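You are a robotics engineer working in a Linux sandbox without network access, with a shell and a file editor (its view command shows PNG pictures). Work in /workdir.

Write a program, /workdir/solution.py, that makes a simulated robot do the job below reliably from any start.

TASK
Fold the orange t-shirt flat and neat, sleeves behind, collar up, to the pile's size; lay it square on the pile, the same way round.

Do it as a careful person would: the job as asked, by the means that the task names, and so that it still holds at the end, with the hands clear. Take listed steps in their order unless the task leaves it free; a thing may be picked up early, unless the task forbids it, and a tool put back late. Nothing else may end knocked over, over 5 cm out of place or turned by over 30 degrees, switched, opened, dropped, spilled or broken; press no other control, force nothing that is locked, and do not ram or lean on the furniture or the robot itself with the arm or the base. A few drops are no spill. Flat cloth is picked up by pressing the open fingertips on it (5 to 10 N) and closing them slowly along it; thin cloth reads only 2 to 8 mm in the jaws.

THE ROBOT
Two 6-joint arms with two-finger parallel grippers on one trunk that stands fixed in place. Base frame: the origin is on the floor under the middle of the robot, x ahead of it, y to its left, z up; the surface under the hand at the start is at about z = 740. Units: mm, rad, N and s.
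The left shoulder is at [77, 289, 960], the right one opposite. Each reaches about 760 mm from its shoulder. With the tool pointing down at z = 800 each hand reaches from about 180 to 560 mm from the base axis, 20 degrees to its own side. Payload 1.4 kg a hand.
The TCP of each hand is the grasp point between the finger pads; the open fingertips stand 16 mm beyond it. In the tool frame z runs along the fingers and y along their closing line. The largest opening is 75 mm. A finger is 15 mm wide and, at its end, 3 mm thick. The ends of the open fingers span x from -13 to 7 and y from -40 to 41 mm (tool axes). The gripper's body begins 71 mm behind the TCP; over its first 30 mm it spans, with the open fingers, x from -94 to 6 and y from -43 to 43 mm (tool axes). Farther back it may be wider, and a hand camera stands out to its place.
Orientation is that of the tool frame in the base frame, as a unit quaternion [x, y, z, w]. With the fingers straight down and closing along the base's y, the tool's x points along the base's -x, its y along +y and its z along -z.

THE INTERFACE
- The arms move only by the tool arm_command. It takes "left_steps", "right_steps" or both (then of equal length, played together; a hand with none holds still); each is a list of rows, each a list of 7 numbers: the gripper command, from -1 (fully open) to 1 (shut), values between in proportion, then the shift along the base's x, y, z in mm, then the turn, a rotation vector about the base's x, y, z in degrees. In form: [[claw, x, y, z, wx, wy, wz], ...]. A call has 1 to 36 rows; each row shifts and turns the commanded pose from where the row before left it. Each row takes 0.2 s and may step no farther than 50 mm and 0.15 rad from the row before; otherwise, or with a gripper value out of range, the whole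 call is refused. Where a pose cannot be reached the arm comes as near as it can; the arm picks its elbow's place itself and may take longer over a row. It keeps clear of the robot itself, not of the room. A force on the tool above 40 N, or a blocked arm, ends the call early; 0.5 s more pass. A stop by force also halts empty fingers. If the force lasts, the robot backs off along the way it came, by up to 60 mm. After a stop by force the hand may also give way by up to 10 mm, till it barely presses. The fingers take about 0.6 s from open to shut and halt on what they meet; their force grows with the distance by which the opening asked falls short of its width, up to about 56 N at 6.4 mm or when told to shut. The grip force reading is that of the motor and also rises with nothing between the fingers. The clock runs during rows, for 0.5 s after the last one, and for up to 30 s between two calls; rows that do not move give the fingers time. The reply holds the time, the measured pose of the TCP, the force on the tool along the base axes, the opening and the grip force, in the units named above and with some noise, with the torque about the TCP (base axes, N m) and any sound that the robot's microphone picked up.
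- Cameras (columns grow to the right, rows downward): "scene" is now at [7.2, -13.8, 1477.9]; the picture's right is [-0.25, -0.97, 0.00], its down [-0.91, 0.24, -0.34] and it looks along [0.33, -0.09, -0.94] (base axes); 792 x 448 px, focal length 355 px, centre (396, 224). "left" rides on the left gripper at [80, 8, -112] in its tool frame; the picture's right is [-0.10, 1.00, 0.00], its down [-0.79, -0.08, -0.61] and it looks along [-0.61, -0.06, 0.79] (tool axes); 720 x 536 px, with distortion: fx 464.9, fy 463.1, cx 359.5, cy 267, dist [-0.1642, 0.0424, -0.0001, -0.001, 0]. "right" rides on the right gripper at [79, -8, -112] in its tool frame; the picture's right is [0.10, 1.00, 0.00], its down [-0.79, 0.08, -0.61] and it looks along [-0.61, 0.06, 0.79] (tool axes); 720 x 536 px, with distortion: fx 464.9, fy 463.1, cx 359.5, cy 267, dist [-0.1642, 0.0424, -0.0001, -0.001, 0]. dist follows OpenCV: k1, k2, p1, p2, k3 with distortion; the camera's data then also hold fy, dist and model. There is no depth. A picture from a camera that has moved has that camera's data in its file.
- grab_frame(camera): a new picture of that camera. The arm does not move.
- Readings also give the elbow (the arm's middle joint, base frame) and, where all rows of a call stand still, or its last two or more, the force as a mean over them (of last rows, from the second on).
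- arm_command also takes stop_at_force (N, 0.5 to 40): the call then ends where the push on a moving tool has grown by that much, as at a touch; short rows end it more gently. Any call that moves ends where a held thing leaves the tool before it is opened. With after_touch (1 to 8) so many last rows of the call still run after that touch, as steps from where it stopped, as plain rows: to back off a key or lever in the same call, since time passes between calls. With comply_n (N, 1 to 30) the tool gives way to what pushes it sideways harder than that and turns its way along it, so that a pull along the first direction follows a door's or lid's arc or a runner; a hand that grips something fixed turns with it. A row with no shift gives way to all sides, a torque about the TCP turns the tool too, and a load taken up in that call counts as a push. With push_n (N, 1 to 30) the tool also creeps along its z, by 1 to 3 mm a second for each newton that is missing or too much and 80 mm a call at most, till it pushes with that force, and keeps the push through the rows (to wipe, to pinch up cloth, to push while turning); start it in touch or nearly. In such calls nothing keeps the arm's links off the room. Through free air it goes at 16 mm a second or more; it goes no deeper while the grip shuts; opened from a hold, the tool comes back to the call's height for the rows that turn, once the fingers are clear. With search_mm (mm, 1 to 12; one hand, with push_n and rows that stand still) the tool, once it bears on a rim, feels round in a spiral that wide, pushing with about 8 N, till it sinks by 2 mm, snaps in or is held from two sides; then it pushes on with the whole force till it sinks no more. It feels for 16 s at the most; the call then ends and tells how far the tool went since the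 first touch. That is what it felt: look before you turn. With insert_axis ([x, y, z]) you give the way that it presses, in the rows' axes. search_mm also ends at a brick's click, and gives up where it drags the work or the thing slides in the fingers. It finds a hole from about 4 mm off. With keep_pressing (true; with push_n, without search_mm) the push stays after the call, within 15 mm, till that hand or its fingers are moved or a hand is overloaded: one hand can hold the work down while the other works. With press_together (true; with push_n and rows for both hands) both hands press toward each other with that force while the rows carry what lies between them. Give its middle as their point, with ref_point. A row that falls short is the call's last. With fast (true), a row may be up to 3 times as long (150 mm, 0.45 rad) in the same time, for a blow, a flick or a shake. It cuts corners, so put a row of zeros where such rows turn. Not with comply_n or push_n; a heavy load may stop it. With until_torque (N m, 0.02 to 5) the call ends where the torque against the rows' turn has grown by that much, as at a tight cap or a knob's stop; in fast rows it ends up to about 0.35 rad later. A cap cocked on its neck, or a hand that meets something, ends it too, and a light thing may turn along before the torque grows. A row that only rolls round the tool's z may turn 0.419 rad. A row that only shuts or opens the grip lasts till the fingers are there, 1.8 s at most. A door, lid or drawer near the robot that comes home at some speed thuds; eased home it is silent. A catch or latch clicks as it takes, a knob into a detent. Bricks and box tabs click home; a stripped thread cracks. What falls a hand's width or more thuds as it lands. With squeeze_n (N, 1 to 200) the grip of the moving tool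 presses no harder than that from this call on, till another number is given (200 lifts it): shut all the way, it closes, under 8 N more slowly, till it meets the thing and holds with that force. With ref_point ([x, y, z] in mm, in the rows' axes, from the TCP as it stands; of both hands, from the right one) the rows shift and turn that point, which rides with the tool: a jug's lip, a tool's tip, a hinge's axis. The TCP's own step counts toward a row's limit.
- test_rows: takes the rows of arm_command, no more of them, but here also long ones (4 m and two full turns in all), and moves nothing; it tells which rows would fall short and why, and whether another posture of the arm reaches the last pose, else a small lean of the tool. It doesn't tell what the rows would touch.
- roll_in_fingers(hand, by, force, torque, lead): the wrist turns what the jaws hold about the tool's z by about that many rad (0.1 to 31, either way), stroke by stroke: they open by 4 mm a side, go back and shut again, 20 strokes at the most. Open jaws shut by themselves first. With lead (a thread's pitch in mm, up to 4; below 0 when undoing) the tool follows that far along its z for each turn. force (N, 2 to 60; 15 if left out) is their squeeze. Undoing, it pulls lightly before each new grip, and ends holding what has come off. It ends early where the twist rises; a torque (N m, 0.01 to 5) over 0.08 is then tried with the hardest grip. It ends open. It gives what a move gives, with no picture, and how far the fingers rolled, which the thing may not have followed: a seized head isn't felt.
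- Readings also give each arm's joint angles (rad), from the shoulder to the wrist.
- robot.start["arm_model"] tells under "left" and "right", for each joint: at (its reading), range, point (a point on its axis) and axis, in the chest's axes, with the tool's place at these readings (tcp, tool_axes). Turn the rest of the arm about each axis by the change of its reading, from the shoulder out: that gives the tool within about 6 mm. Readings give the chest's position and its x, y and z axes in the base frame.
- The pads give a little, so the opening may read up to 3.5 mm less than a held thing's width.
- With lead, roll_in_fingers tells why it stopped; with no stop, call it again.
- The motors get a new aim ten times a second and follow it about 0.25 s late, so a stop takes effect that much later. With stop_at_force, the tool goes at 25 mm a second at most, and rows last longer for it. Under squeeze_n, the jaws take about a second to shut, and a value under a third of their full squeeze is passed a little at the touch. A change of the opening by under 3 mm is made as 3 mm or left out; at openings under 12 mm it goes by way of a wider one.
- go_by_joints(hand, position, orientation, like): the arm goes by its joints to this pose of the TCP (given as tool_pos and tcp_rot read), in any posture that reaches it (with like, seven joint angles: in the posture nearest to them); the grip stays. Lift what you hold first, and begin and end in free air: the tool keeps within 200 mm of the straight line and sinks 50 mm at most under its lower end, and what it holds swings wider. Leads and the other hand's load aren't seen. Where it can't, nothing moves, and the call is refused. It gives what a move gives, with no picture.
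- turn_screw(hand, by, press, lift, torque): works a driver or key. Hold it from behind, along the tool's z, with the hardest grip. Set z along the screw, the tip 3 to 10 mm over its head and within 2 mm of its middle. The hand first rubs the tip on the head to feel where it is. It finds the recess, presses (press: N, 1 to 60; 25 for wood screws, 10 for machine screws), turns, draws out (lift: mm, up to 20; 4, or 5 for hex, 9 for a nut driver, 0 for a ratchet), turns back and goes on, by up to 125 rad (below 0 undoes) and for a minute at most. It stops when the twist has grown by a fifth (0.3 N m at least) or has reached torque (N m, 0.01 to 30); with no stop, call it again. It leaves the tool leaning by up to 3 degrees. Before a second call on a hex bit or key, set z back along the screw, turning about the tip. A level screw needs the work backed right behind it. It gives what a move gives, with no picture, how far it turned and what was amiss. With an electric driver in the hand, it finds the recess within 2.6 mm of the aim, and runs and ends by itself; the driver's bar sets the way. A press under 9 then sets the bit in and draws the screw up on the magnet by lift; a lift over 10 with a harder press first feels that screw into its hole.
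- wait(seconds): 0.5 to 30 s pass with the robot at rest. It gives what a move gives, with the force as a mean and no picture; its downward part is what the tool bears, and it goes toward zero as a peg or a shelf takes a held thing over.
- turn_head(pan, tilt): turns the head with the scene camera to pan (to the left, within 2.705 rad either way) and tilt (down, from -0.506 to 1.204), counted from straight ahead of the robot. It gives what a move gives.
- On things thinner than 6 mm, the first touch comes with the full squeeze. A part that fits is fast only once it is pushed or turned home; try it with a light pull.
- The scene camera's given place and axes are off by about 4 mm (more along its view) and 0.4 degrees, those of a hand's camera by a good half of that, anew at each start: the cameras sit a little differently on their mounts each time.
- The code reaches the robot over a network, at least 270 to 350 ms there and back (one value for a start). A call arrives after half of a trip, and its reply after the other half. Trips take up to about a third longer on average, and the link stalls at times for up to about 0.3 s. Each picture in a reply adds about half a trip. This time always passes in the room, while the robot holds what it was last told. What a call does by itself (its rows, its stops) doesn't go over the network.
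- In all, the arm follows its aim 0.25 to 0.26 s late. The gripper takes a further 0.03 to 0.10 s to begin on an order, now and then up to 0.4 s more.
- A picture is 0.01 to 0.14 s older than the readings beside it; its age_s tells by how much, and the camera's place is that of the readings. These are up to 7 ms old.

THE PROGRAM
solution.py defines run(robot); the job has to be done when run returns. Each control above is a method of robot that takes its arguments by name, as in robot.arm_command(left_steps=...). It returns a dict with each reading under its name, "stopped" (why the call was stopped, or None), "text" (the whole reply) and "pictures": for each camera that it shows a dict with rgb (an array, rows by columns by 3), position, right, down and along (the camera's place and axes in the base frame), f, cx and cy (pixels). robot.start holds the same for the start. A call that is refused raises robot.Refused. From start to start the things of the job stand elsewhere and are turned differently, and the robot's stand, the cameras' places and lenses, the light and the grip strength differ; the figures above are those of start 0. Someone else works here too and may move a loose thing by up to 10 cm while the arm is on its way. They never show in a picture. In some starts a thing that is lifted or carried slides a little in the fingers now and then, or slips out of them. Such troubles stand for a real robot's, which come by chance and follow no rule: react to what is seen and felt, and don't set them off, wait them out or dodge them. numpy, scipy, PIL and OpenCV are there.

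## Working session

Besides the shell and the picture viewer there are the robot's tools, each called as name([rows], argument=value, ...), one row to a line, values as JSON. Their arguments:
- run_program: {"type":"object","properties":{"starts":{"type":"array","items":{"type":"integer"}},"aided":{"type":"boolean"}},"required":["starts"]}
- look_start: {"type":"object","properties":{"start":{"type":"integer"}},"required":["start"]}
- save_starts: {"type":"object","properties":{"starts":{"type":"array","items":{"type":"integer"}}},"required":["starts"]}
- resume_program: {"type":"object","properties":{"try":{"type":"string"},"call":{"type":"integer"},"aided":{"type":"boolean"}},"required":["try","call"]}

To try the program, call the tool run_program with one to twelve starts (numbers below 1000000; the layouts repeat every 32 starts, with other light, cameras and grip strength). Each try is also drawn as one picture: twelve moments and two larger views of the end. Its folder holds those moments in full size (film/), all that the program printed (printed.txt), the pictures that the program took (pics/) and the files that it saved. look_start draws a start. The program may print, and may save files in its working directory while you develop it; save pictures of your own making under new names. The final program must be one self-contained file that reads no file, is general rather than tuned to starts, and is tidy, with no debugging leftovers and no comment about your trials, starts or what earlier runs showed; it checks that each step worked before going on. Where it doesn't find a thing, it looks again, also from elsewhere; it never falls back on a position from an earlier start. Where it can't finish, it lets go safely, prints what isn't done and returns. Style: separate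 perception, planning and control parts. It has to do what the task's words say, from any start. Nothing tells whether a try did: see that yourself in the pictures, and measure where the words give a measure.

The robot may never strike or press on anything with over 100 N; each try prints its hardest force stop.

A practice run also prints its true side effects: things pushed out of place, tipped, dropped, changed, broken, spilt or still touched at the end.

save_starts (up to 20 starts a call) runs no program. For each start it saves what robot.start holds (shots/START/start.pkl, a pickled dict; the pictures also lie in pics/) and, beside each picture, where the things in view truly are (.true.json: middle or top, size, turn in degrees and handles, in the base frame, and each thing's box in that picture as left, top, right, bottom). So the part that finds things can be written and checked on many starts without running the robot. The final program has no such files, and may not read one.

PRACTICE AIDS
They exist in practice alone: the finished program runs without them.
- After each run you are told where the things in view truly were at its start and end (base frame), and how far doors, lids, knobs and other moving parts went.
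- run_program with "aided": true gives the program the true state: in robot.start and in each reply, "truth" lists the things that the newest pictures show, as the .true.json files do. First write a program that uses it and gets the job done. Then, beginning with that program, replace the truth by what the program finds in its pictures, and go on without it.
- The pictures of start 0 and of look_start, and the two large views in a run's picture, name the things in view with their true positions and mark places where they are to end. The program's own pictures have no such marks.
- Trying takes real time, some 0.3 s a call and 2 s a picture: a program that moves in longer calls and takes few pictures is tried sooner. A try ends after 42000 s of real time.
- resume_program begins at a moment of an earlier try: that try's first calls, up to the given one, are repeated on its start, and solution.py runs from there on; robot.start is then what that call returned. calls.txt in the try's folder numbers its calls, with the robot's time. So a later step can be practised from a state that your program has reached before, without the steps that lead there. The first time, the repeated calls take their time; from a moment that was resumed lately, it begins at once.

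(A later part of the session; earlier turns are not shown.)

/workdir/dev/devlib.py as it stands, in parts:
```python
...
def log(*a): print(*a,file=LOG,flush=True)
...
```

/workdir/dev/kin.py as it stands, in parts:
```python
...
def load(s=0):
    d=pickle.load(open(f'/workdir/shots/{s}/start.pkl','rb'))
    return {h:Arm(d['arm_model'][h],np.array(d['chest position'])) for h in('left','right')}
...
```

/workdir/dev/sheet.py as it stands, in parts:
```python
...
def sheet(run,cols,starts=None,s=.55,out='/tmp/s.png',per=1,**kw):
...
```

View /workdir/start0/pics/000_scene.png

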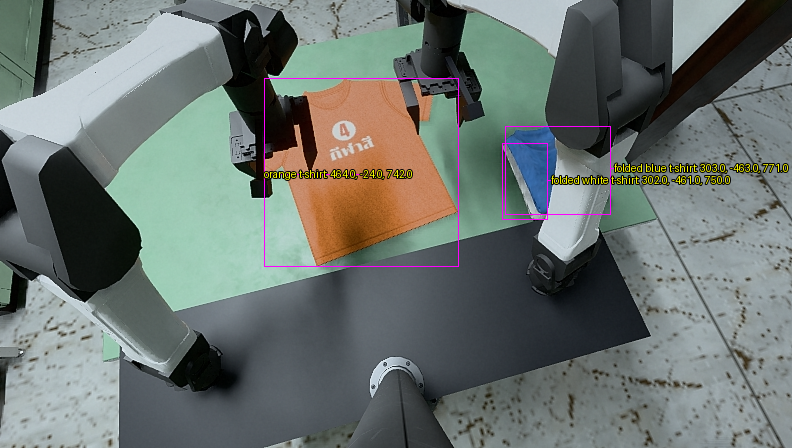

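```bash
cd /workdir/dev; python -c "
from sheet import *
sheet('008',[5,6,8,9],[13,6,29,24],s=.62,x=(130,640),y=(-560,280))
"
```

```text
(no output)
```

View /tmp/s.png

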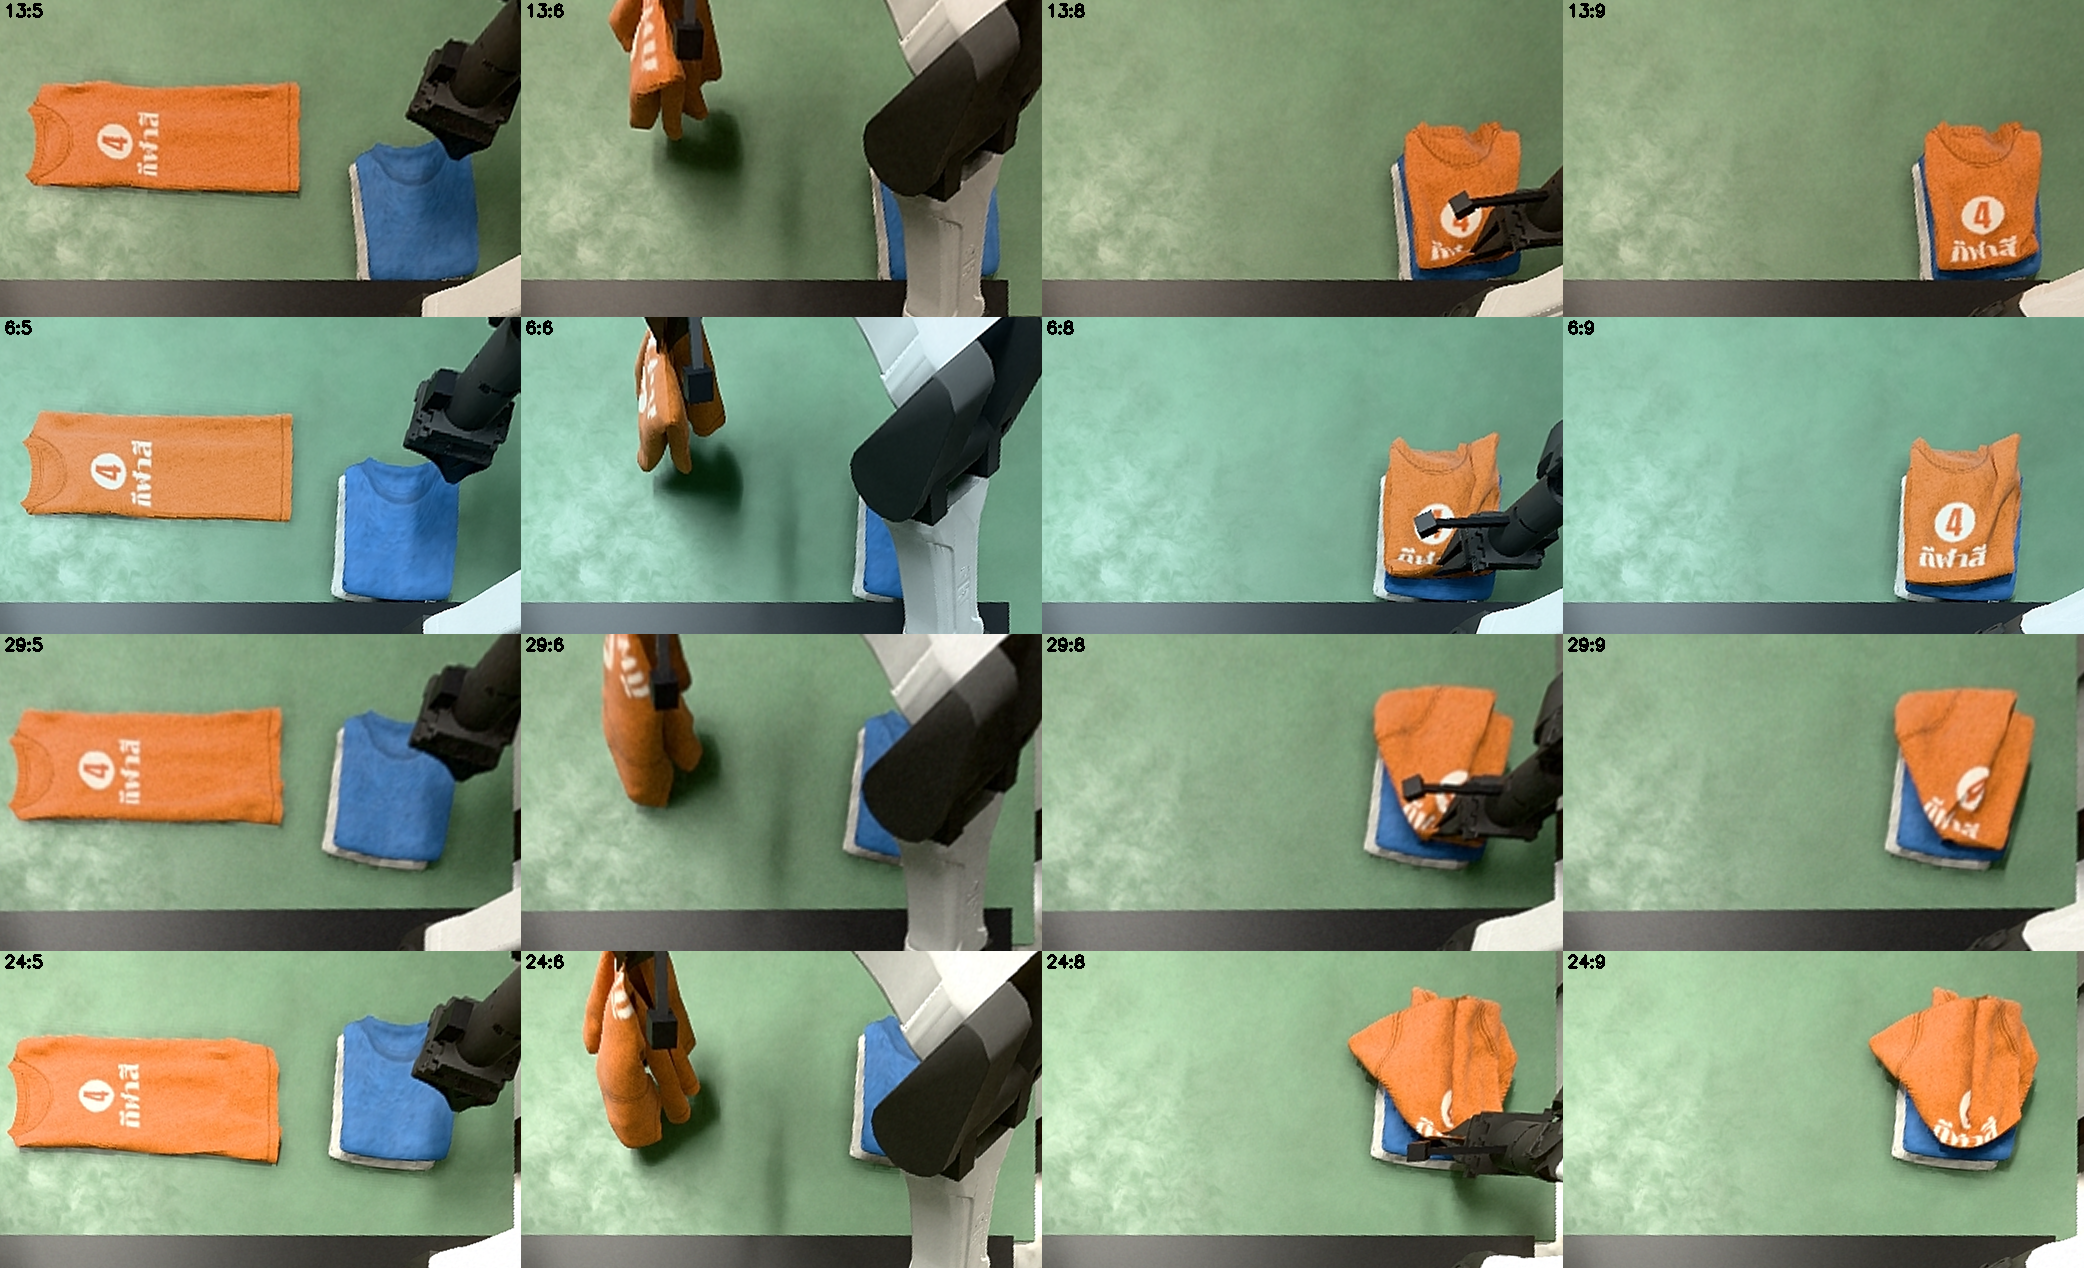

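View /workdir/runs/008_start13/film.png

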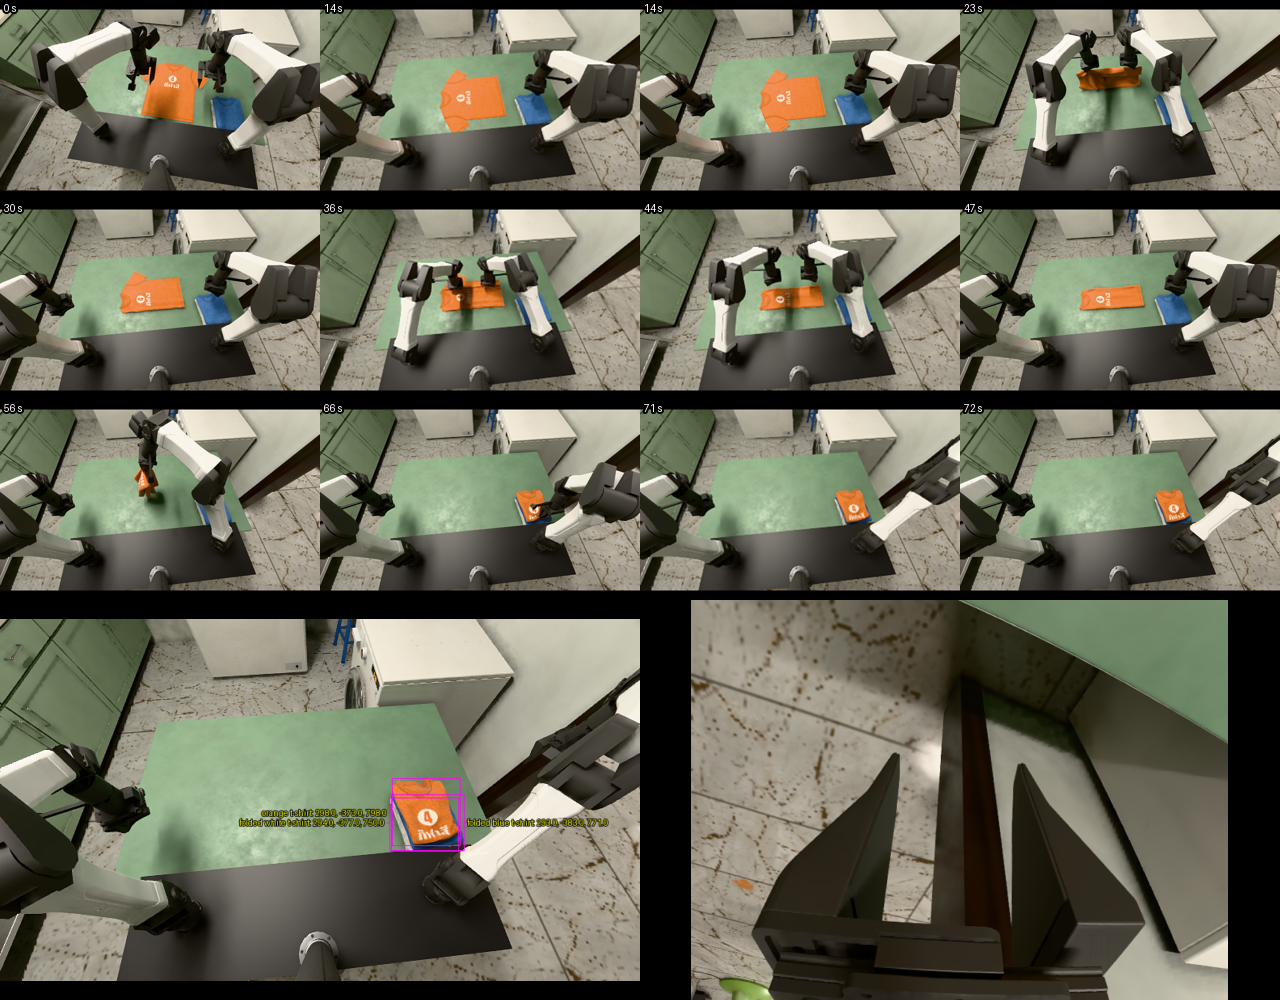

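```bash
cd /workdir; python -c "
import cv2,glob,json,numpy as np
rows=[]
for k in [13,6,29,24,26,8]:
    d=f'runs/008_start{k}'
    P=sorted(glob.glob(d+'/pics/*_scene.png')); Rr=sorted(glob.glob(d+'/pics/*_right.png'))
    r=[]
    import re
    L=open(d+'/log.txt').read()
    for idx,tag in((6,'hanging'),(7,'over')):
        m=re.search('snap scene '+tag+r\" \{'centre': \[([^\]]*)\]\",L); c3=np.array(eval(m.group(1)))
        c=json.load(open(P[idx][:-4]+'.json')); im=cv2.imread(P[idx]); dd=c3-c['position']; w=dd@c['along']
        u=c['cx']+c['f']*(dd@c['right'])/w; v=c['cy']+c['f']*(dd@c['down'])/w; s=330/(c['f']*300/w)
        r.append(cv2.warpAffine(im,np.array([[s,0,165-s*u],[0,s,165-s*v]]),(330,330),flags=cv2.INTER_CUBIC))
    r.append(cv2.resize(cv2.imread(Rr[1]),(443,330)))
    r=np.hstack(r); cv2.putText(r,str(k),(4,20),0,.8,(255,255,255),2); rows.append(r)
cv2.imwrite('/tmp/s.png',np.hstack([np.vstack(rows[:3]),np.vstack(rows[3:])]))
"
python - <<'E'
import json,numpy as np
for n in range(32):
    T=json.load(open(f'/workdir/shots/{n}/pics/000_scene.true.json'))['things']
    o=[t for t in T if 'orange' in t['name']][0]; b=[t for t in T if 'blue' in t['name'] or 'white' in t['name']]
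    hem=np.mean(o['own_corners'][:2],0)[:2]
    if b: c=np.array(b[0]['centre'][:2]); print(n,hem,c,b[0]['yaw']+90,round(np.linalg.norm(c-[60,300])),round(np.linalg.norm(c-[60,-300])),end=' | ')
    if n%2: print()
E
```

```text
0 [234.5 -55. ] [ 303. -463.] 0.0 801 293 | 1 [254.  119.5] [ 368. -380.] -1.0 747 318 | 
2 [279.  147.5] [ 395. -276.] 15.0 666 336 | 3 [306.  91.] [ 407. -243.] -9.0 644 352 | 
4 [193.   27.5] [ 435. -399.] -3.0 793 388 | 5 [261.5 -25.5] [ 482. -393.] -17.0 811 432 | 
6 [231.   7.] [ 299. -353.] -4.0 695 245 | 7 [257.5  95.5] [ 515. -362.] -8.0 803 459 | 
8 [266.  -46.5] [ 443. -500.] -23.0 887 432 | 9 [221.   25.5] [ 343. -400.] -30.0 755 300 | 
10 [228.  66.] [ 342. -426.] 8.0 779 309 | 11 [349.   71.5] [ 503. -341.] 13.0 779 445 | 
12 [253. 193.] [ 363. -308.] -12.0 679 303 | 13 [207.  -10.5] [ 293. -383.] 5.0 722 247 | 
14 [243.5  60. ] [ 390. -400.] -25.0 774 345 | 15 [270.  123.5] [ 437. -388.] -6.0 785 387 | 
16 [236.   77.5] [ 321. -301.] 12.0 655 261 | 17 [232.5 103.5] [ 331. -351.] -26.0 705 276 | 
18 [203.  -52.5] [ 405. -476.] -23.0 849 387 | 19 [172.5   1.5] [ 302. -484.] 9.0 820 304 | 
20 [210.  86.] [ 411. -372.] 24.0 758 358 | 21 [247. 169.] [ 414. -378.] -13.0 765 362 | 
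22 [220.5 104.5] [ 321. -323.] 6.0 675 262 | 23 [333.5 103.5] [ 519. -370.] -13.0 812 464 | 
24 [240.   82.5] [ 413. -346.] -4.0 736 356 | 25 [205.   58.5] [ 324. -404.] -17.0 752 284 | 
26 [233.   75.5] [ 390. -316.] 14.0 699 330 | 27 [286.5  28.5] [ 394. -336.] -4.0 718 336 | 
28 [264.  110.5] [ 447. -328.] 9.0 738 388 | 29 [205.   40.5] [ 373. -344.] -8.0 716 316 | 
30 [262.5  48. ] [ 341. -361.] -4.0 718 288 | 31 [249.  23.] [ 403. -401.] 15.0 780 358 | 
```

View /tmp/s.png

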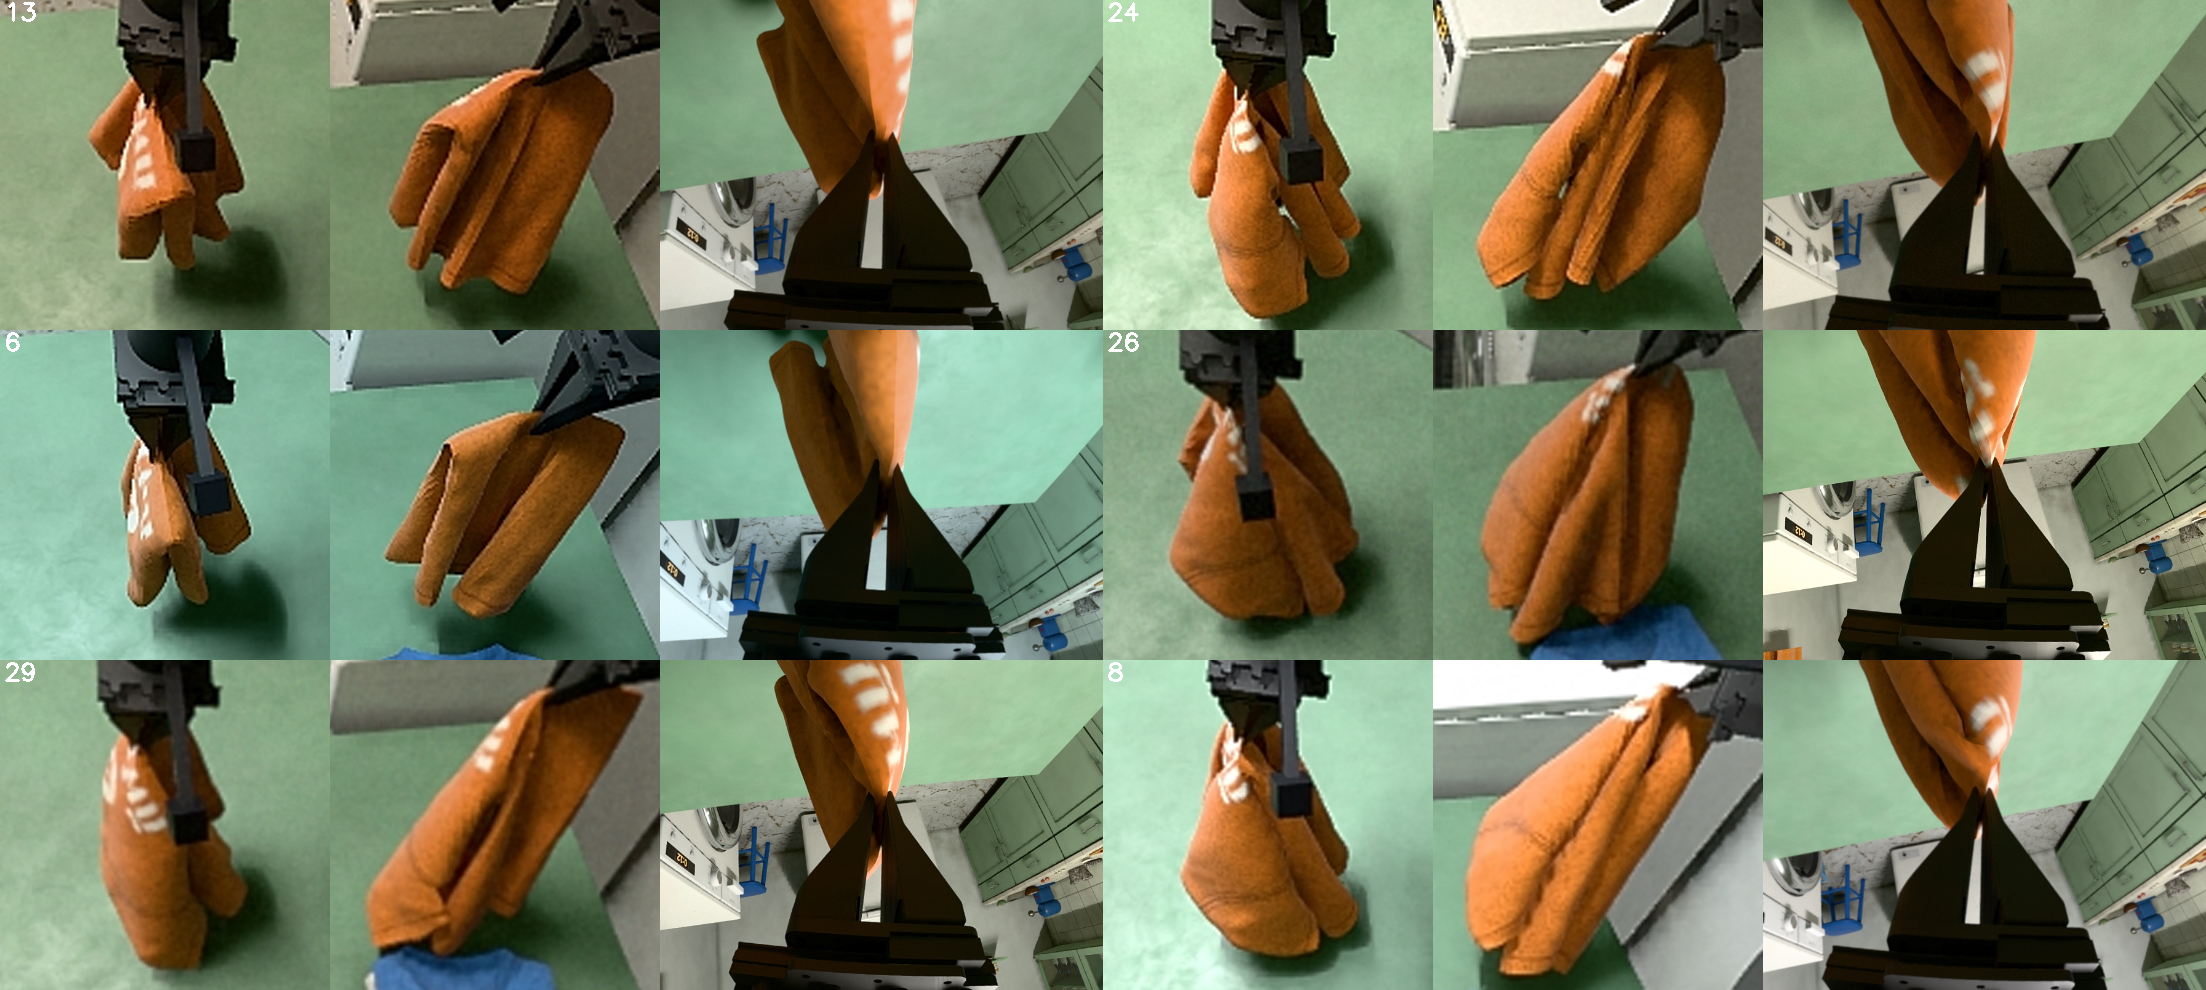

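```bash
cd /workdir/dev; cat > p0_head.py <<'E'
"""Fold a T-shirt (sides and sleeves behind, then in half) and lay it on the pile.

Units are mm and degrees. A Frame on a garment has u from its lower edge toward the collar
and v to the left of that.
"""
import math
import re
from collections import namedtuple

import cv2
import numpy as np
from scipy.optimize import minimize
from scipy.spatial import cKDTree
from scipy.spatial.transform import Rotation

TABLE_Z = 740.0
PILE_HEIGHT = 42.0
HANDS = ("left", "right")
FULL_OPENING = 75.0
TIP = np.array([-3.0, 0.0, 16.0])      # middle of the fingertips, in tool axes
UP = np.array([0.0, 0.0, 1.0])


class Unfinished(Exception):
    """The job cannot be carried on; the message says what is not done."""


# ---------------------------------------------------------------- geometry

def turn(axis, degrees):
    axis = np.asarray(axis, float)
    return cv2.Rodrigues(axis * math.radians(degrees) / np.linalg.norm(axis))[0]


def rotvec(matrix):
    return Rotation.from_matrix(matrix).as_rotvec()


def pointing_down(yaw):
    """Fingers straight down, closing along the v of a frame that is turned by yaw."""
    return turn(UP, yaw) @ np.diag([-1.0, 1.0, -1.0])


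def wrapped(degrees):
    return (degrees + 180.0) % 360.0 - 180.0


class Frame:
    """A level frame; calling it gives the base-frame point at (u, v, height over the table)."""

    def __init__(self, origin, angle):
        self.origin = np.array([origin[0], origin[1], TABLE_Z])
        self.angle = wrapped(angle)
        self.u, self.v, _ = turn(UP, angle).T

    def __call__(self, u, v, height=0.0):
        return self.origin + u * self.u + v * self.v + height * UP

    def moved(self, u, v, angle=0.0):
        return Frame(self(u, v), self.angle + angle)

    def local(self, points):
        return (np.asarray(points)[..., :2] - self.origin[:2]) @ np.array([self.u[:2], self.v[:2]]).T

    def placed(self, points):
        return points @ np.array([self.u[:2], self.v[:2]]) + self.origin[:2]

    def toward(self, other, part, pivot):
        """The frame on its way to the other one, its point (pivot, 0) going in a straight line."""
        middle = (1 - part) * self(pivot, 0) + part * other(pivot, 0)
        return Frame(middle, self.angle + part * wrapped(other.angle - self.angle)).moved(-pivot, 0)


E
cat > p1_see.py <<'E'
# ---------------------------------------------------------------- perception

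VIEW_X, VIEW_Y, VIEW_STEP = (140.0, 900.0), (-720.0, 640.0), 2.0

Shirt = namedtuple("Shirt", "frame length width outline")      # outline in the frame's own axes
Oblong = namedtuple("Oblong", "frame length width taper bulge")


def square(size):
    return np.ones((size, size), np.uint8)


class View:
    """A scene picture resampled on a level plane (rows along x, columns along y), split by colour."""

    def __init__(self, picture, height):
        x = np.arange(*VIEW_X, VIEW_STEP, dtype=np.float32)[:, None]
        y = np.arange(*VIEW_Y, VIEW_STEP, dtype=np.float32)[None, :]
        eye = np.asarray(picture["position"], float)

        def along(name):
            axis = picture[name]
            return (x - eye[0]) * axis[0] + (y - eye[1]) * axis[1] + (TABLE_Z + height - eye[2]) * axis[2]

        depth = along("along")
        column = (picture["cx"] + picture["f"] * along("right") / depth).astype(np.float32)
        row = (picture["cy"] + picture["f"] * along("down") / depth).astype(np.float32)
        image = cv2.remap(np.ascontiguousarray(picture["rgb"]), column, row, cv2.INTER_LINEAR)
        r, g, b = cv2.split(cv2.blur(image.astype(np.float32), (2, 2)))
        self.eye = eye
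        self.orange = (r > 1.15 * g) & (r > 1.4 * b) & (r > 50)
        self.blue = (b > 1.2 * g) & (b > 1.6 * r) & (b > 60)
        self.table = (g > 1.08 * r) & (g > 1.04 * b) & (g > 35)

    @staticmethod
    def contour(mask, least_area):
        """Row and column of the pixels round the largest patch of the mask, or None."""
        mask = cv2.morphologyEx(mask.astype(np.uint8), cv2.MORPH_OPEN, square(3))
        contours = cv2.findContours(mask, cv2.RETR_EXTERNAL, cv2.CHAIN_APPROX_NONE)[0]
        largest = max(contours, key=cv2.contourArea, default=None)
        if largest is None or cv2.contourArea(largest) * VIEW_STEP ** 2 < least_area:
            return None
        return largest[:, 0, ::-1]

    @staticmethod
    def points(pixels):
        return (pixels - 0.5) * VIEW_STEP + [VIEW_X[0], VIEW_Y[0]]

    def outline(self, mask, least_area=12000):
        pixels = self.contour(mask, least_area)
        return None if pixels is None else self.points(pixels)

    def free_outline(self):
        """The part of the shirt's outline that borders on the table, not on something in front of it."""
        pixels = self.contour(self.orange, 6000)
        if pixels is None:
            return None
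        other = cv2.morphologyEx((~self.orange & ~self.table).astype(np.uint8), cv2.MORPH_OPEN, square(5))
        free = pixels[cv2.dilate(other, square(9))[pixels[:, 0], pixels[:, 1]] == 0]
        return self.points(free) if len(free) > 40 else None

    def near_edge(self):
        """The x at which the table top comes into sight in front of the robot."""
        ahead = slice(int((-150 - VIEW_Y[0]) / VIEW_STEP), int((300 - VIEW_Y[0]) / VIEW_STEP))
        covered = (self.table | self.orange)[:, ahead].mean(axis=1) > 0.9
        return VIEW_X[0] + VIEW_STEP * np.argmax(covered)


def fit_line(points):
    """Slope and offset of the second coordinate over the first, leaving out stray points."""
    kept = points
    for _ in range(3):
        line = np.polyfit(kept[:, 0], kept[:, 1], 1)
        miss = np.abs(np.polyval(line, points[:, 0]) - points[:, 1])
        kept = points[miss <= max(2.0, 2.0 * np.median(miss))]
    return line


def find_shirt(view):
    """The spread-out shirt, by the mirror axis of its outline; None if there is no such shape."""
    outline = view.free_outline()
    if outline is None:
        return None
    tree, middle = cKDTree(outline), (outline.max(axis=0) + outline.min(axis=0)) / 2

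    def frame_at(axis):
        return Frame(middle, axis[0]).moved(0, axis[1])

    def asymmetry(axis, cap):
        frame = frame_at(axis)
        return np.minimum(tree.query(frame.placed(frame.local(outline[::8]) * [1, -1]))[0], cap).mean()

    axis = min(((angle, shift) for angle in range(0, 180, 5) for shift in (-25, 0, 25)),
               key=lambda guess: asymmetry(guess, 40))
    for cap in (30, 8):
        simplex = np.array(axis) + [[0, 0], [cap / 8, 0], [0, cap / 2]]
        axis = minimize(asymmetry, axis, (cap,), "Nelder-Mead", options={"initial_simplex": simplex, "xatol": 0.1}).x
    frame = frame_at(axis)
    u, v = frame.local(outline).T
    if u[np.argmax(np.abs(v))] < (u.min() + u.max()) / 2:
        frame, u, v = frame.moved(0, 0, 180), -u, -v
    length = u.max() - u.min()
    body = np.abs(v[(u > u.min() + 0.1 * length) & (u < u.min() + 0.5 * length)])
    if asymmetry(axis, 8) > 5.5 or len(body) < 40 or np.abs(v).max() < 1.2 * np.median(body):
        return None
    hem = u[(u < u.min() + 25) & (np.abs(v) < 0.8 * np.median(body))]
    frame = frame.moved(np.median(hem) if len(hem) > 20 else u.min(), 0)
    own = frame.local(outline)
    return Shirt(frame, own[:, 0].max(), 2 * np.median(body), own)


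def follow(shape, frame, outline):
    """The frame shifted and turned till the shape (in its axes) lies on the outline, and the share that does."""
    tree = cKDTree(outline)
    shape = shape[::4]
    for reach in (80, 50, 30, 30, 20, 20, 12, 12, 8, 8, 8):
        distance, index = tree.query(frame.placed(shape))
        near = distance < reach
        if near.sum() < 10:
            return frame, 0.0
        own, seen = shape[near], outline[index[near]]
        a, b = own - own.mean(axis=0), seen - seen.mean(axis=0)
        angle = math.degrees(math.atan2(np.sum(a[:, 0] * b[:, 1] - a[:, 1] * b[:, 0]), np.sum(a * b)))
        frame = Frame(seen.mean(axis=0), angle).moved(*-own.mean(axis=0))
    return frame, np.mean(tree.query(frame.placed(shape))[0] < 10)


def find_oblong(outline, angle):
    """A folded garment whose collar points roughly along angle; the frame is in the middle of its lower edge."""
    if outline is None:
        return None
    middle, _, tilt = cv2.minAreaRect(outline.astype(np.float32))
    frame = Frame(middle, (tilt - angle + 45) % 90 - 45 + angle)
    own = frame.local(outline)
    half = own.max(axis=0)
    sides = [own[(np.abs(own[:, 0] + 0.08 * half[0]) < 0.72 * half[0]) & (side * own[:, 1] > 0)] for side in (1, -1)]
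    if min(len(side) for side in sides) < 20:
        return None
    left, right = (fit_line(side) for side in sides)
    frame = frame.moved(0, (left[1] + right[1]) / 2, math.degrees(math.atan((left[0] + right[0]) / 2)))
    u, v = frame.local(outline).T
    width = left[1] - right[1]
    lower = u[(u < 0) & (np.abs(v) < 0.4 * width)]
    if len(lower) < 10:
        return None
    start = np.percentile(lower, 35)
    bulge = max(np.abs(v).max() - width / 2, start - u.min())
    return Oblong(frame.moved(start, 0), u.max() - start, width, math.degrees(left[0] - right[0]), bulge)


E
cat > t_see.py <<'E'
import glob,json,re,sys,time
exec(open('/workdir/dev/p0_head.py').read()); exec(open('/workdir/dev/p1_see.py').read())
np.set_printoptions(precision=0,suppress=True,linewidth=200)
def load(p):
    c={k:np.array(v) for k,v in json.load(open(p[:-4]+'.json')).items()}; c['rgb']=cv2.imread(p)[...,::-1].copy(); return c
def pics(run,k): return sorted(glob.glob(f'/workdir/runs/{run}_start{k}/pics/*_scene.png'))
if __name__=='__main__':
  for k in [13,6,29,24,26,8,3,11,20,22]:
    P=pics('008',k); L=open(f'/workdir/runs/008_start{k}/log.txt').read()
    fr=re.findall(r'frame \[([^\]]*)\] (\S+)',L)
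    t=time.time(); v=View(load(P[1]),2); s=find_shirt(v); t=time.time()-t
    print(k,'%.2fs'%t,'edge',v.near_edge(),s and (s.frame.origin[:2],round(s.frame.angle,1),round(s.length),round(s.width)),fr[1],end=' ')
    if s:
        o=View(load(P[3]),3).free_outline(); F,share=follow(s.outline[s.outline[:,1]<50],s.frame,o); print('A',F.origin[:2],round(F.angle,1),round(share,2),fr[2],end=' ')
    v=View(load(P[5]),6); q=find_oblong(v.outline(v.orange),90); print('strip',np.round(q[1:]))
    v=View(load(P[-1]),31); q=find_oblong(v.outline(v.blue),0); T=[t for t in json.load(open(f'/workdir/shots/{k}/pics/000_scene.true.json'))['things'] if 'blue' in t['name']]
    v=View(load(P[1]),31); q=find_oblong(v.outline(v.blue),0)
    print('    pile',q and (q.frame(q.length/2,0)[:2],round(q.frame.angle,1),np.round(q[1:])),T and (T[0]['centre'],T[0]['yaw']+90))
E
python t_see.py
```

```text
13 0.05s edge 196.0 (array([ 426., -202.]), np.float64(90.7), 441, 334) (' 426. -209.', '90.2') A [ 412. -203.] 91.1 1.0 (' 406. -210.', '89.6') strip [439. 169.  -1.   8.]
    pile (array([ 291., -382.]), 5.4, array([214., 170.,   3.,   5.])) ([293.0, -383.0, 771.0], 5.0)
6 0.04s edge 184.0 (array([ 403., -194.]), np.float64(88.2), 438, 327) (' 414. -200.', '88.3') A [ 367. -191.] 89.4 1.0 (' 377. -197.', '89.5') strip [431. 161.  -2.   6.]
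    pile (array([ 288., -353.]), -2.2, array([217., 172.,   3.,   3.])) ([299.0, -353.0, 771.0], -4.0)
29 0.04s edge 198.0 (array([ 442., -176.]), np.float64(90.4), 451, 339) (' 431. -177.', '90.2') A [ 410. -174.] 88.9 0.95 (' 395. -175.', '88.2') strip [439. 174.  -1.  11.]
    pile (array([ 380., -347.]), -7.1, array([219., 173.,   4.,   5.])) ([373.0, -344.0, 771.0], -8.0)
24 0.06s edge 186.0 (array([ 422., -171.]), np.float64(90.8), 443, 332) (' 428. -171.', '90.6') A [ 403. -170.] 91.3 1.0 (' 409. -171.', '91.2') strip [435. 183.  -2.   8.]
    pile (array([ 404., -340.]), 9.8, array([231., 150., -24.,  20.])) ([413.0, -346.0, 771.0], -4.0)
26 0.06s edge 194.0 (array([ 426., -145.]), np.float64(90.0), 438, 330) (' 422. -158.', '89.6') A [ 404. -143.] 90.9 1.0 (' 400. -156.', '90.3') strip [439. 177.  -2.  13.]
    pile (array([ 393., -311.]), 16.5, array([216., 168.,   0.,   6.])) ([390.0, -316.0, 771.0], 14.0)
8 0.06s edge 192.0 (array([ 422., -193.]), np.float64(88.3), 436, 329) (' 428. -206.', '89.1') A [ 406. -191.] 89.5 1.0 (' 411. -203.', '90.2') strip [439. 169.  -2.   7.]
    pile (array([ 423., -513.]), -38.2, array([198.,  62., -34.,  55.])) ([443.0, -500.0, 771.0], -23.0)
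3 0.05s edge 234.0 (array([445., -72.]), np.float64(92.5), 444, 332) ('447. -82.', '91.7') A [430. -73.] 94.4 1.0 ('427. -83.', '94.4') strip [410. 163.   4.  57.]
    pile (array([ 405., -236.]), -7.8, array([214., 171.,   3.,   4.])) ([407.0, -243.0, 771.0], -9.0)
11 0.04s edge 274.0 (array([ 417., -161.]), np.float64(83.9), 452, 334) (' 423. -162.', '82.9') A [ 383. -169.] 78.2 0.68 (' 376. -209.', '85.1') strip [388. 200.  18.  43.]
    pile (array([ 511., -328.]), -2.7, array([227., 137.,  34.,  35.])) ([503.0, -341.0, 771.0], 13.0)
20 0.05s edge 194.0 (array([ 435., -186.]), np.float64(91.1), 440, 333) (' 435. -192.', '91.8') A [ 414. -184.] 91.3 1.0 (' 407. -189.', '91.1') strip [405. 181.  -2.  49.]
    pile (array([ 395., -344.]), 36.2, array([219., 108., -24.,  61.])) ([411.0, -372.0, 771.0], 24.0)
22 0.05s edge 194.0 (array([ 445., -132.]), np.float64(92.8), 439, 329) (' 443. -146.', '92.8') A [ 441. -130.] 95.1 1.0 (' 439. -143.', '95.2') strip [409. 191.  -4.  57.]
    pile (array([ 321., -318.]), 6.6, array([217., 172.,   3.,   4.])) ([321.0, -323.0, 771.0], 6.0)
```

```bash
cd /workdir; for k in 13 6 29 24 26 8 3 20 22; do echo -n "$k: "; grep '^frame' runs/008_start$k/log.txt | sed -n 3p | cut -d' ' -f1-40 | sed 's/.*local//' | tr -d '\n'; grep -m1 -o "'v0': [0-9]*" runs/008_start$k/log.txt| tr -d '\n'; grep -m1 -o "'w': [0-9]*" runs/008_start$k/log.txt | tr -d '\n'; grep -m1 'pinch' runs/008_start$k/log.txt | grep -o ' e\[[^]]*\]' | tr -d '\n'; echo; done
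cd dev; python - <<'E'
from t_see import *
rows=[]
for k in [13,6,29,26,8,22]:
    P=pics('008',k); L=open(f'/workdir/runs/008_start{k}/log.txt').read()
    r=[]
    m=re.search(r'park\(\d+\) +\| l \[([^\]]*)\].*?\| r \[([^\]]*)\]',L)
    c=load(P[1])
    for g in m.groups():
        p=np.array(g.split(),float); d=p-c['position']; w=d@c['along']; u=c['cx']+c['f']*(d@c['right'])/w; v=c['cy']+c['f']*(d@c['down'])/w
        s=4; im=cv2.warpAffine(c['rgb'][...,::-1].copy(),np.array([[s,0,130-s*u],[0,s,130-s*v]]),(260,260),flags=cv2.INTER_CUBIC); cv2.circle(im,(130,130),3,(0,0,255),-1); r.append(im)
    rows.append(np.vstack(r))
cv2.imwrite('/tmp/s.png',np.hstack(rows))
print(json.load(open('/workdir/runs/008_start13/pics/030_right.json')))
E
```

```text
13:  [[2.0, 29.0], [2.0, -164.0], [349.0, -250.0], [322.0, -37.0], [429.0, -4.0]]'v0': 92'w': 45 e[-4.  1. 11.] e[-4.  2. 13.]
6:  [[5.0, 0.0], [1.0, -166.0], [347.0, -251.0], [341.0, -73.0], [433.0, -1.0]]'v0': 92'w': 45 e[-3.  0. 14.] e[-2.  1. 14.]
29:  [[-0.0, 7.0], [1.0, -164.0], [349.0, -254.0], [350.0, -71.0], [429.0, -1.0]]'v0': 92'w': 45 e[-2.  1. 15.] e[-3.  2. 13.]
24:  [[5.0, 68.0], [1.0, -165.0], [347.0, -253.0], [326.0, -65.0], [432.0, -1.0]]'v0': 92'w': 45 e[-4.  1. 13.] e[-2.  3. 17.]
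26:  [[5.0, 11.0], [1.0, -165.0], [347.0, -252.0], [335.0, -26.0], [432.0, -1.0]]'v0': 92'w': 32 e[-3. -0. 14.] e[-4.  2. 14.]
8:  [[-3.0, 28.0], [0.0, -165.0], [348.0, -251.0], [332.0, -81.0], [432.0, -2.0]]'v0': 85'w': 45 e[-5. -0. 14.] e[-2.  1. 14.]
3:  [[0.0, 24.0], [2.0, -165.0], [347.0, -252.0], [332.0, -84.0], [431.0, -1.0]]'v0': 92'w': 38 e[-6.  3. 11.] e[-2.  4. 17.]
20:  [[17.0, -2.0], [8.0, -165.0], [344.0, -252.0], [319.0, -32.0], [428.0, -2.0]]'v0': 92'w': 32 e[-5.  0. 11.] e[-1.  2. 13.]
22:  [[-2.0, 56.0], [1.0, -165.0], [347.0, -253.0], [341.0, -55.0], [432.0, -0.0]]'v0': 92'w': 55 e[-5.  2.  9.] e[-3.  2. 12.]
{'position': [304.8, -2.3, 1111.7], 'right': [-0.1108, 0.9613, 0.2522], 'down': [0.5644, -0.148, 0.8121], 'along': [0.818, 0.2323, -0.5262], 'f': 464.9, 'cx': 359.5, 'cy': 267.0, 'fy': 463.1, 'dist': [-0.1642, 0.0424, -0.0001, -0.001, 0], 'model': 'radial', 'age_s': 0.033}
```

View /tmp/s.png

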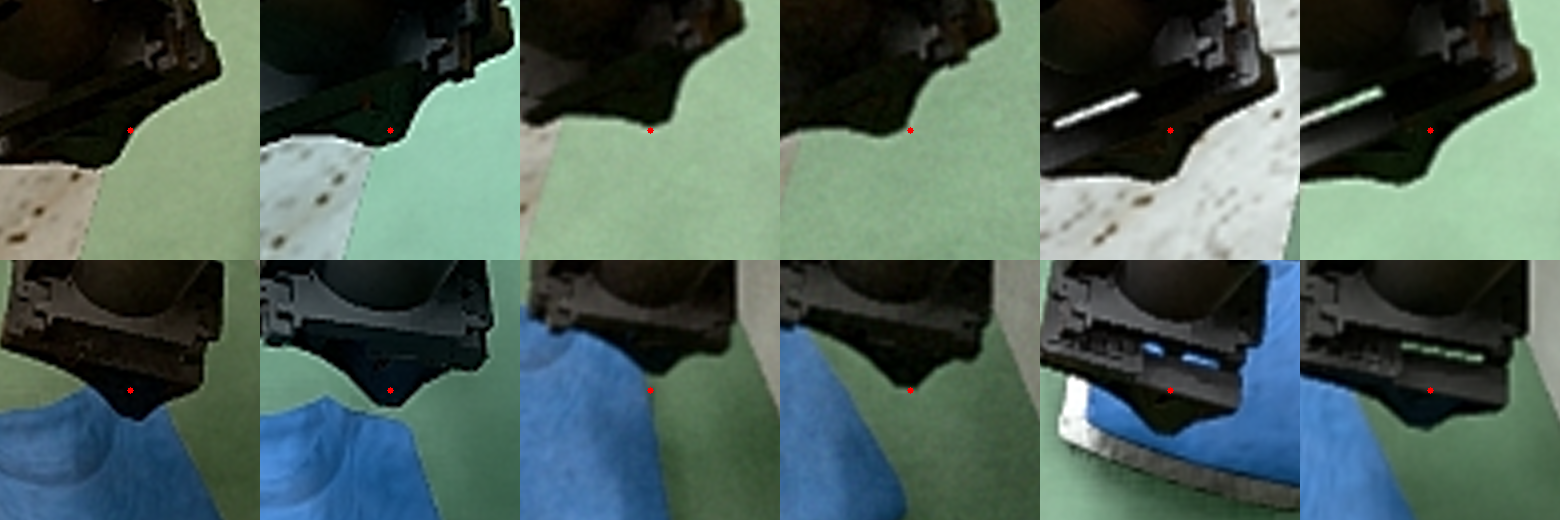

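```bash
cd /workdir/dev; python - <<'E'
from t_see import *
for k in [13,6,29,24,26,8,3,20,22]:
    P=pics('008',k); s=find_shirt(View(load(P[1]),2))
    o=View(load(P[3]),4).free_outline(); F,share=follow(s.outline[s.outline[:,1]<50],s.frame,o); L=F.local(o)
    def prof(L,sg): return np.array([np.median(L[(abs(L[:,0]-u)<10)&(sg*L[:,1]>40),1]) for u in (15,60,140,220,300,365,400)])
    o=View(load(P[5]),6).free_outline(); 
    shape=s.outline[(np.abs(s.outline[:,1])<70)]
    F2,share=follow(shape[shape[:,0]>300],F,o); F3=Frame(F2(440,0),find_oblong(o,90).frame.angle).moved(-440,0); L2=F3.local(o)
    print(k,'A',prof(L,1),'strip',prof(L2,1),prof(L2,-1))
E
python -c "
from sheet import *
sheet('008',[2,3,4,5],[13,6,29,24],s=.75,x=(200,700),y=(-260,320))
"
```

```text
13 A [93. 88. 89. 88. 87. 84. nan] strip [68. 69. 68. 68. 65. 67. nan] [-110. -106. -102.  -98. -103. -101. -100.]
6 A [71. 70. 73. 75. 78. 77. 80.] strip [60. 64. 64. 64. 59. 59. 61.] [ -80. -102. -100.  -98.  -97. -101. -103.]
29 A [71. 74. 75. 78. 78. 80. 85.] strip [65. 76. 77. 78. 75. 75. 76.] [ -76. -104.  -97.  -98.  -95.  -99.  -99.]
24 A [100.  92.  86.  85.  79.  74.  77.] strip [76. 74. 68. 70. 66. 68. 70.] [ -75. -114. -116. -112. -111. -110. -108.]
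26 A [81. 80. 81. 79. 80. 81. 82.] strip [73. 74. 75. 72. 71. 76. 78.] [-115. -110. -105. -102. -103. -106. -106.]
8 A [81. 77. 73. 74. 72. 69. 73.] strip [75. 75. 74. 73. 71. 76. 78.] [-97. -99. -96. -97. -95. -94. -95.]
3 A [84. 77. 76. 73. 71. 68. 73.] strip [nan nan 55. 66. 59. 60. 62.] [  nan  -48. -108. -158.  -87. -106. -110.]
20 A [78. 85. 89. 89. 82. 82. 84.] strip [ 50.  69.  94. 100.  91.  84.  78.] [ nan  nan -98. -98. -59. -94. -96.]
22 A [103.  99.  96.  91.  87.  85.  84.] strip [ 90. 118. 132. 130. 122. 120. 115.] [ nan  nan -80. -82.  nan -79. -86.]
numpy/_core/fromnumeric.py:3860: RuntimeWarning: Mean of empty slice.
  return _methods._mean(a, axis=axis, dtype=dtype,
numpy/_core/_methods.py:144: RuntimeWarning: invalid value encountered in scalar divide
  ret = ret.dtype.type(ret / rcount)
```

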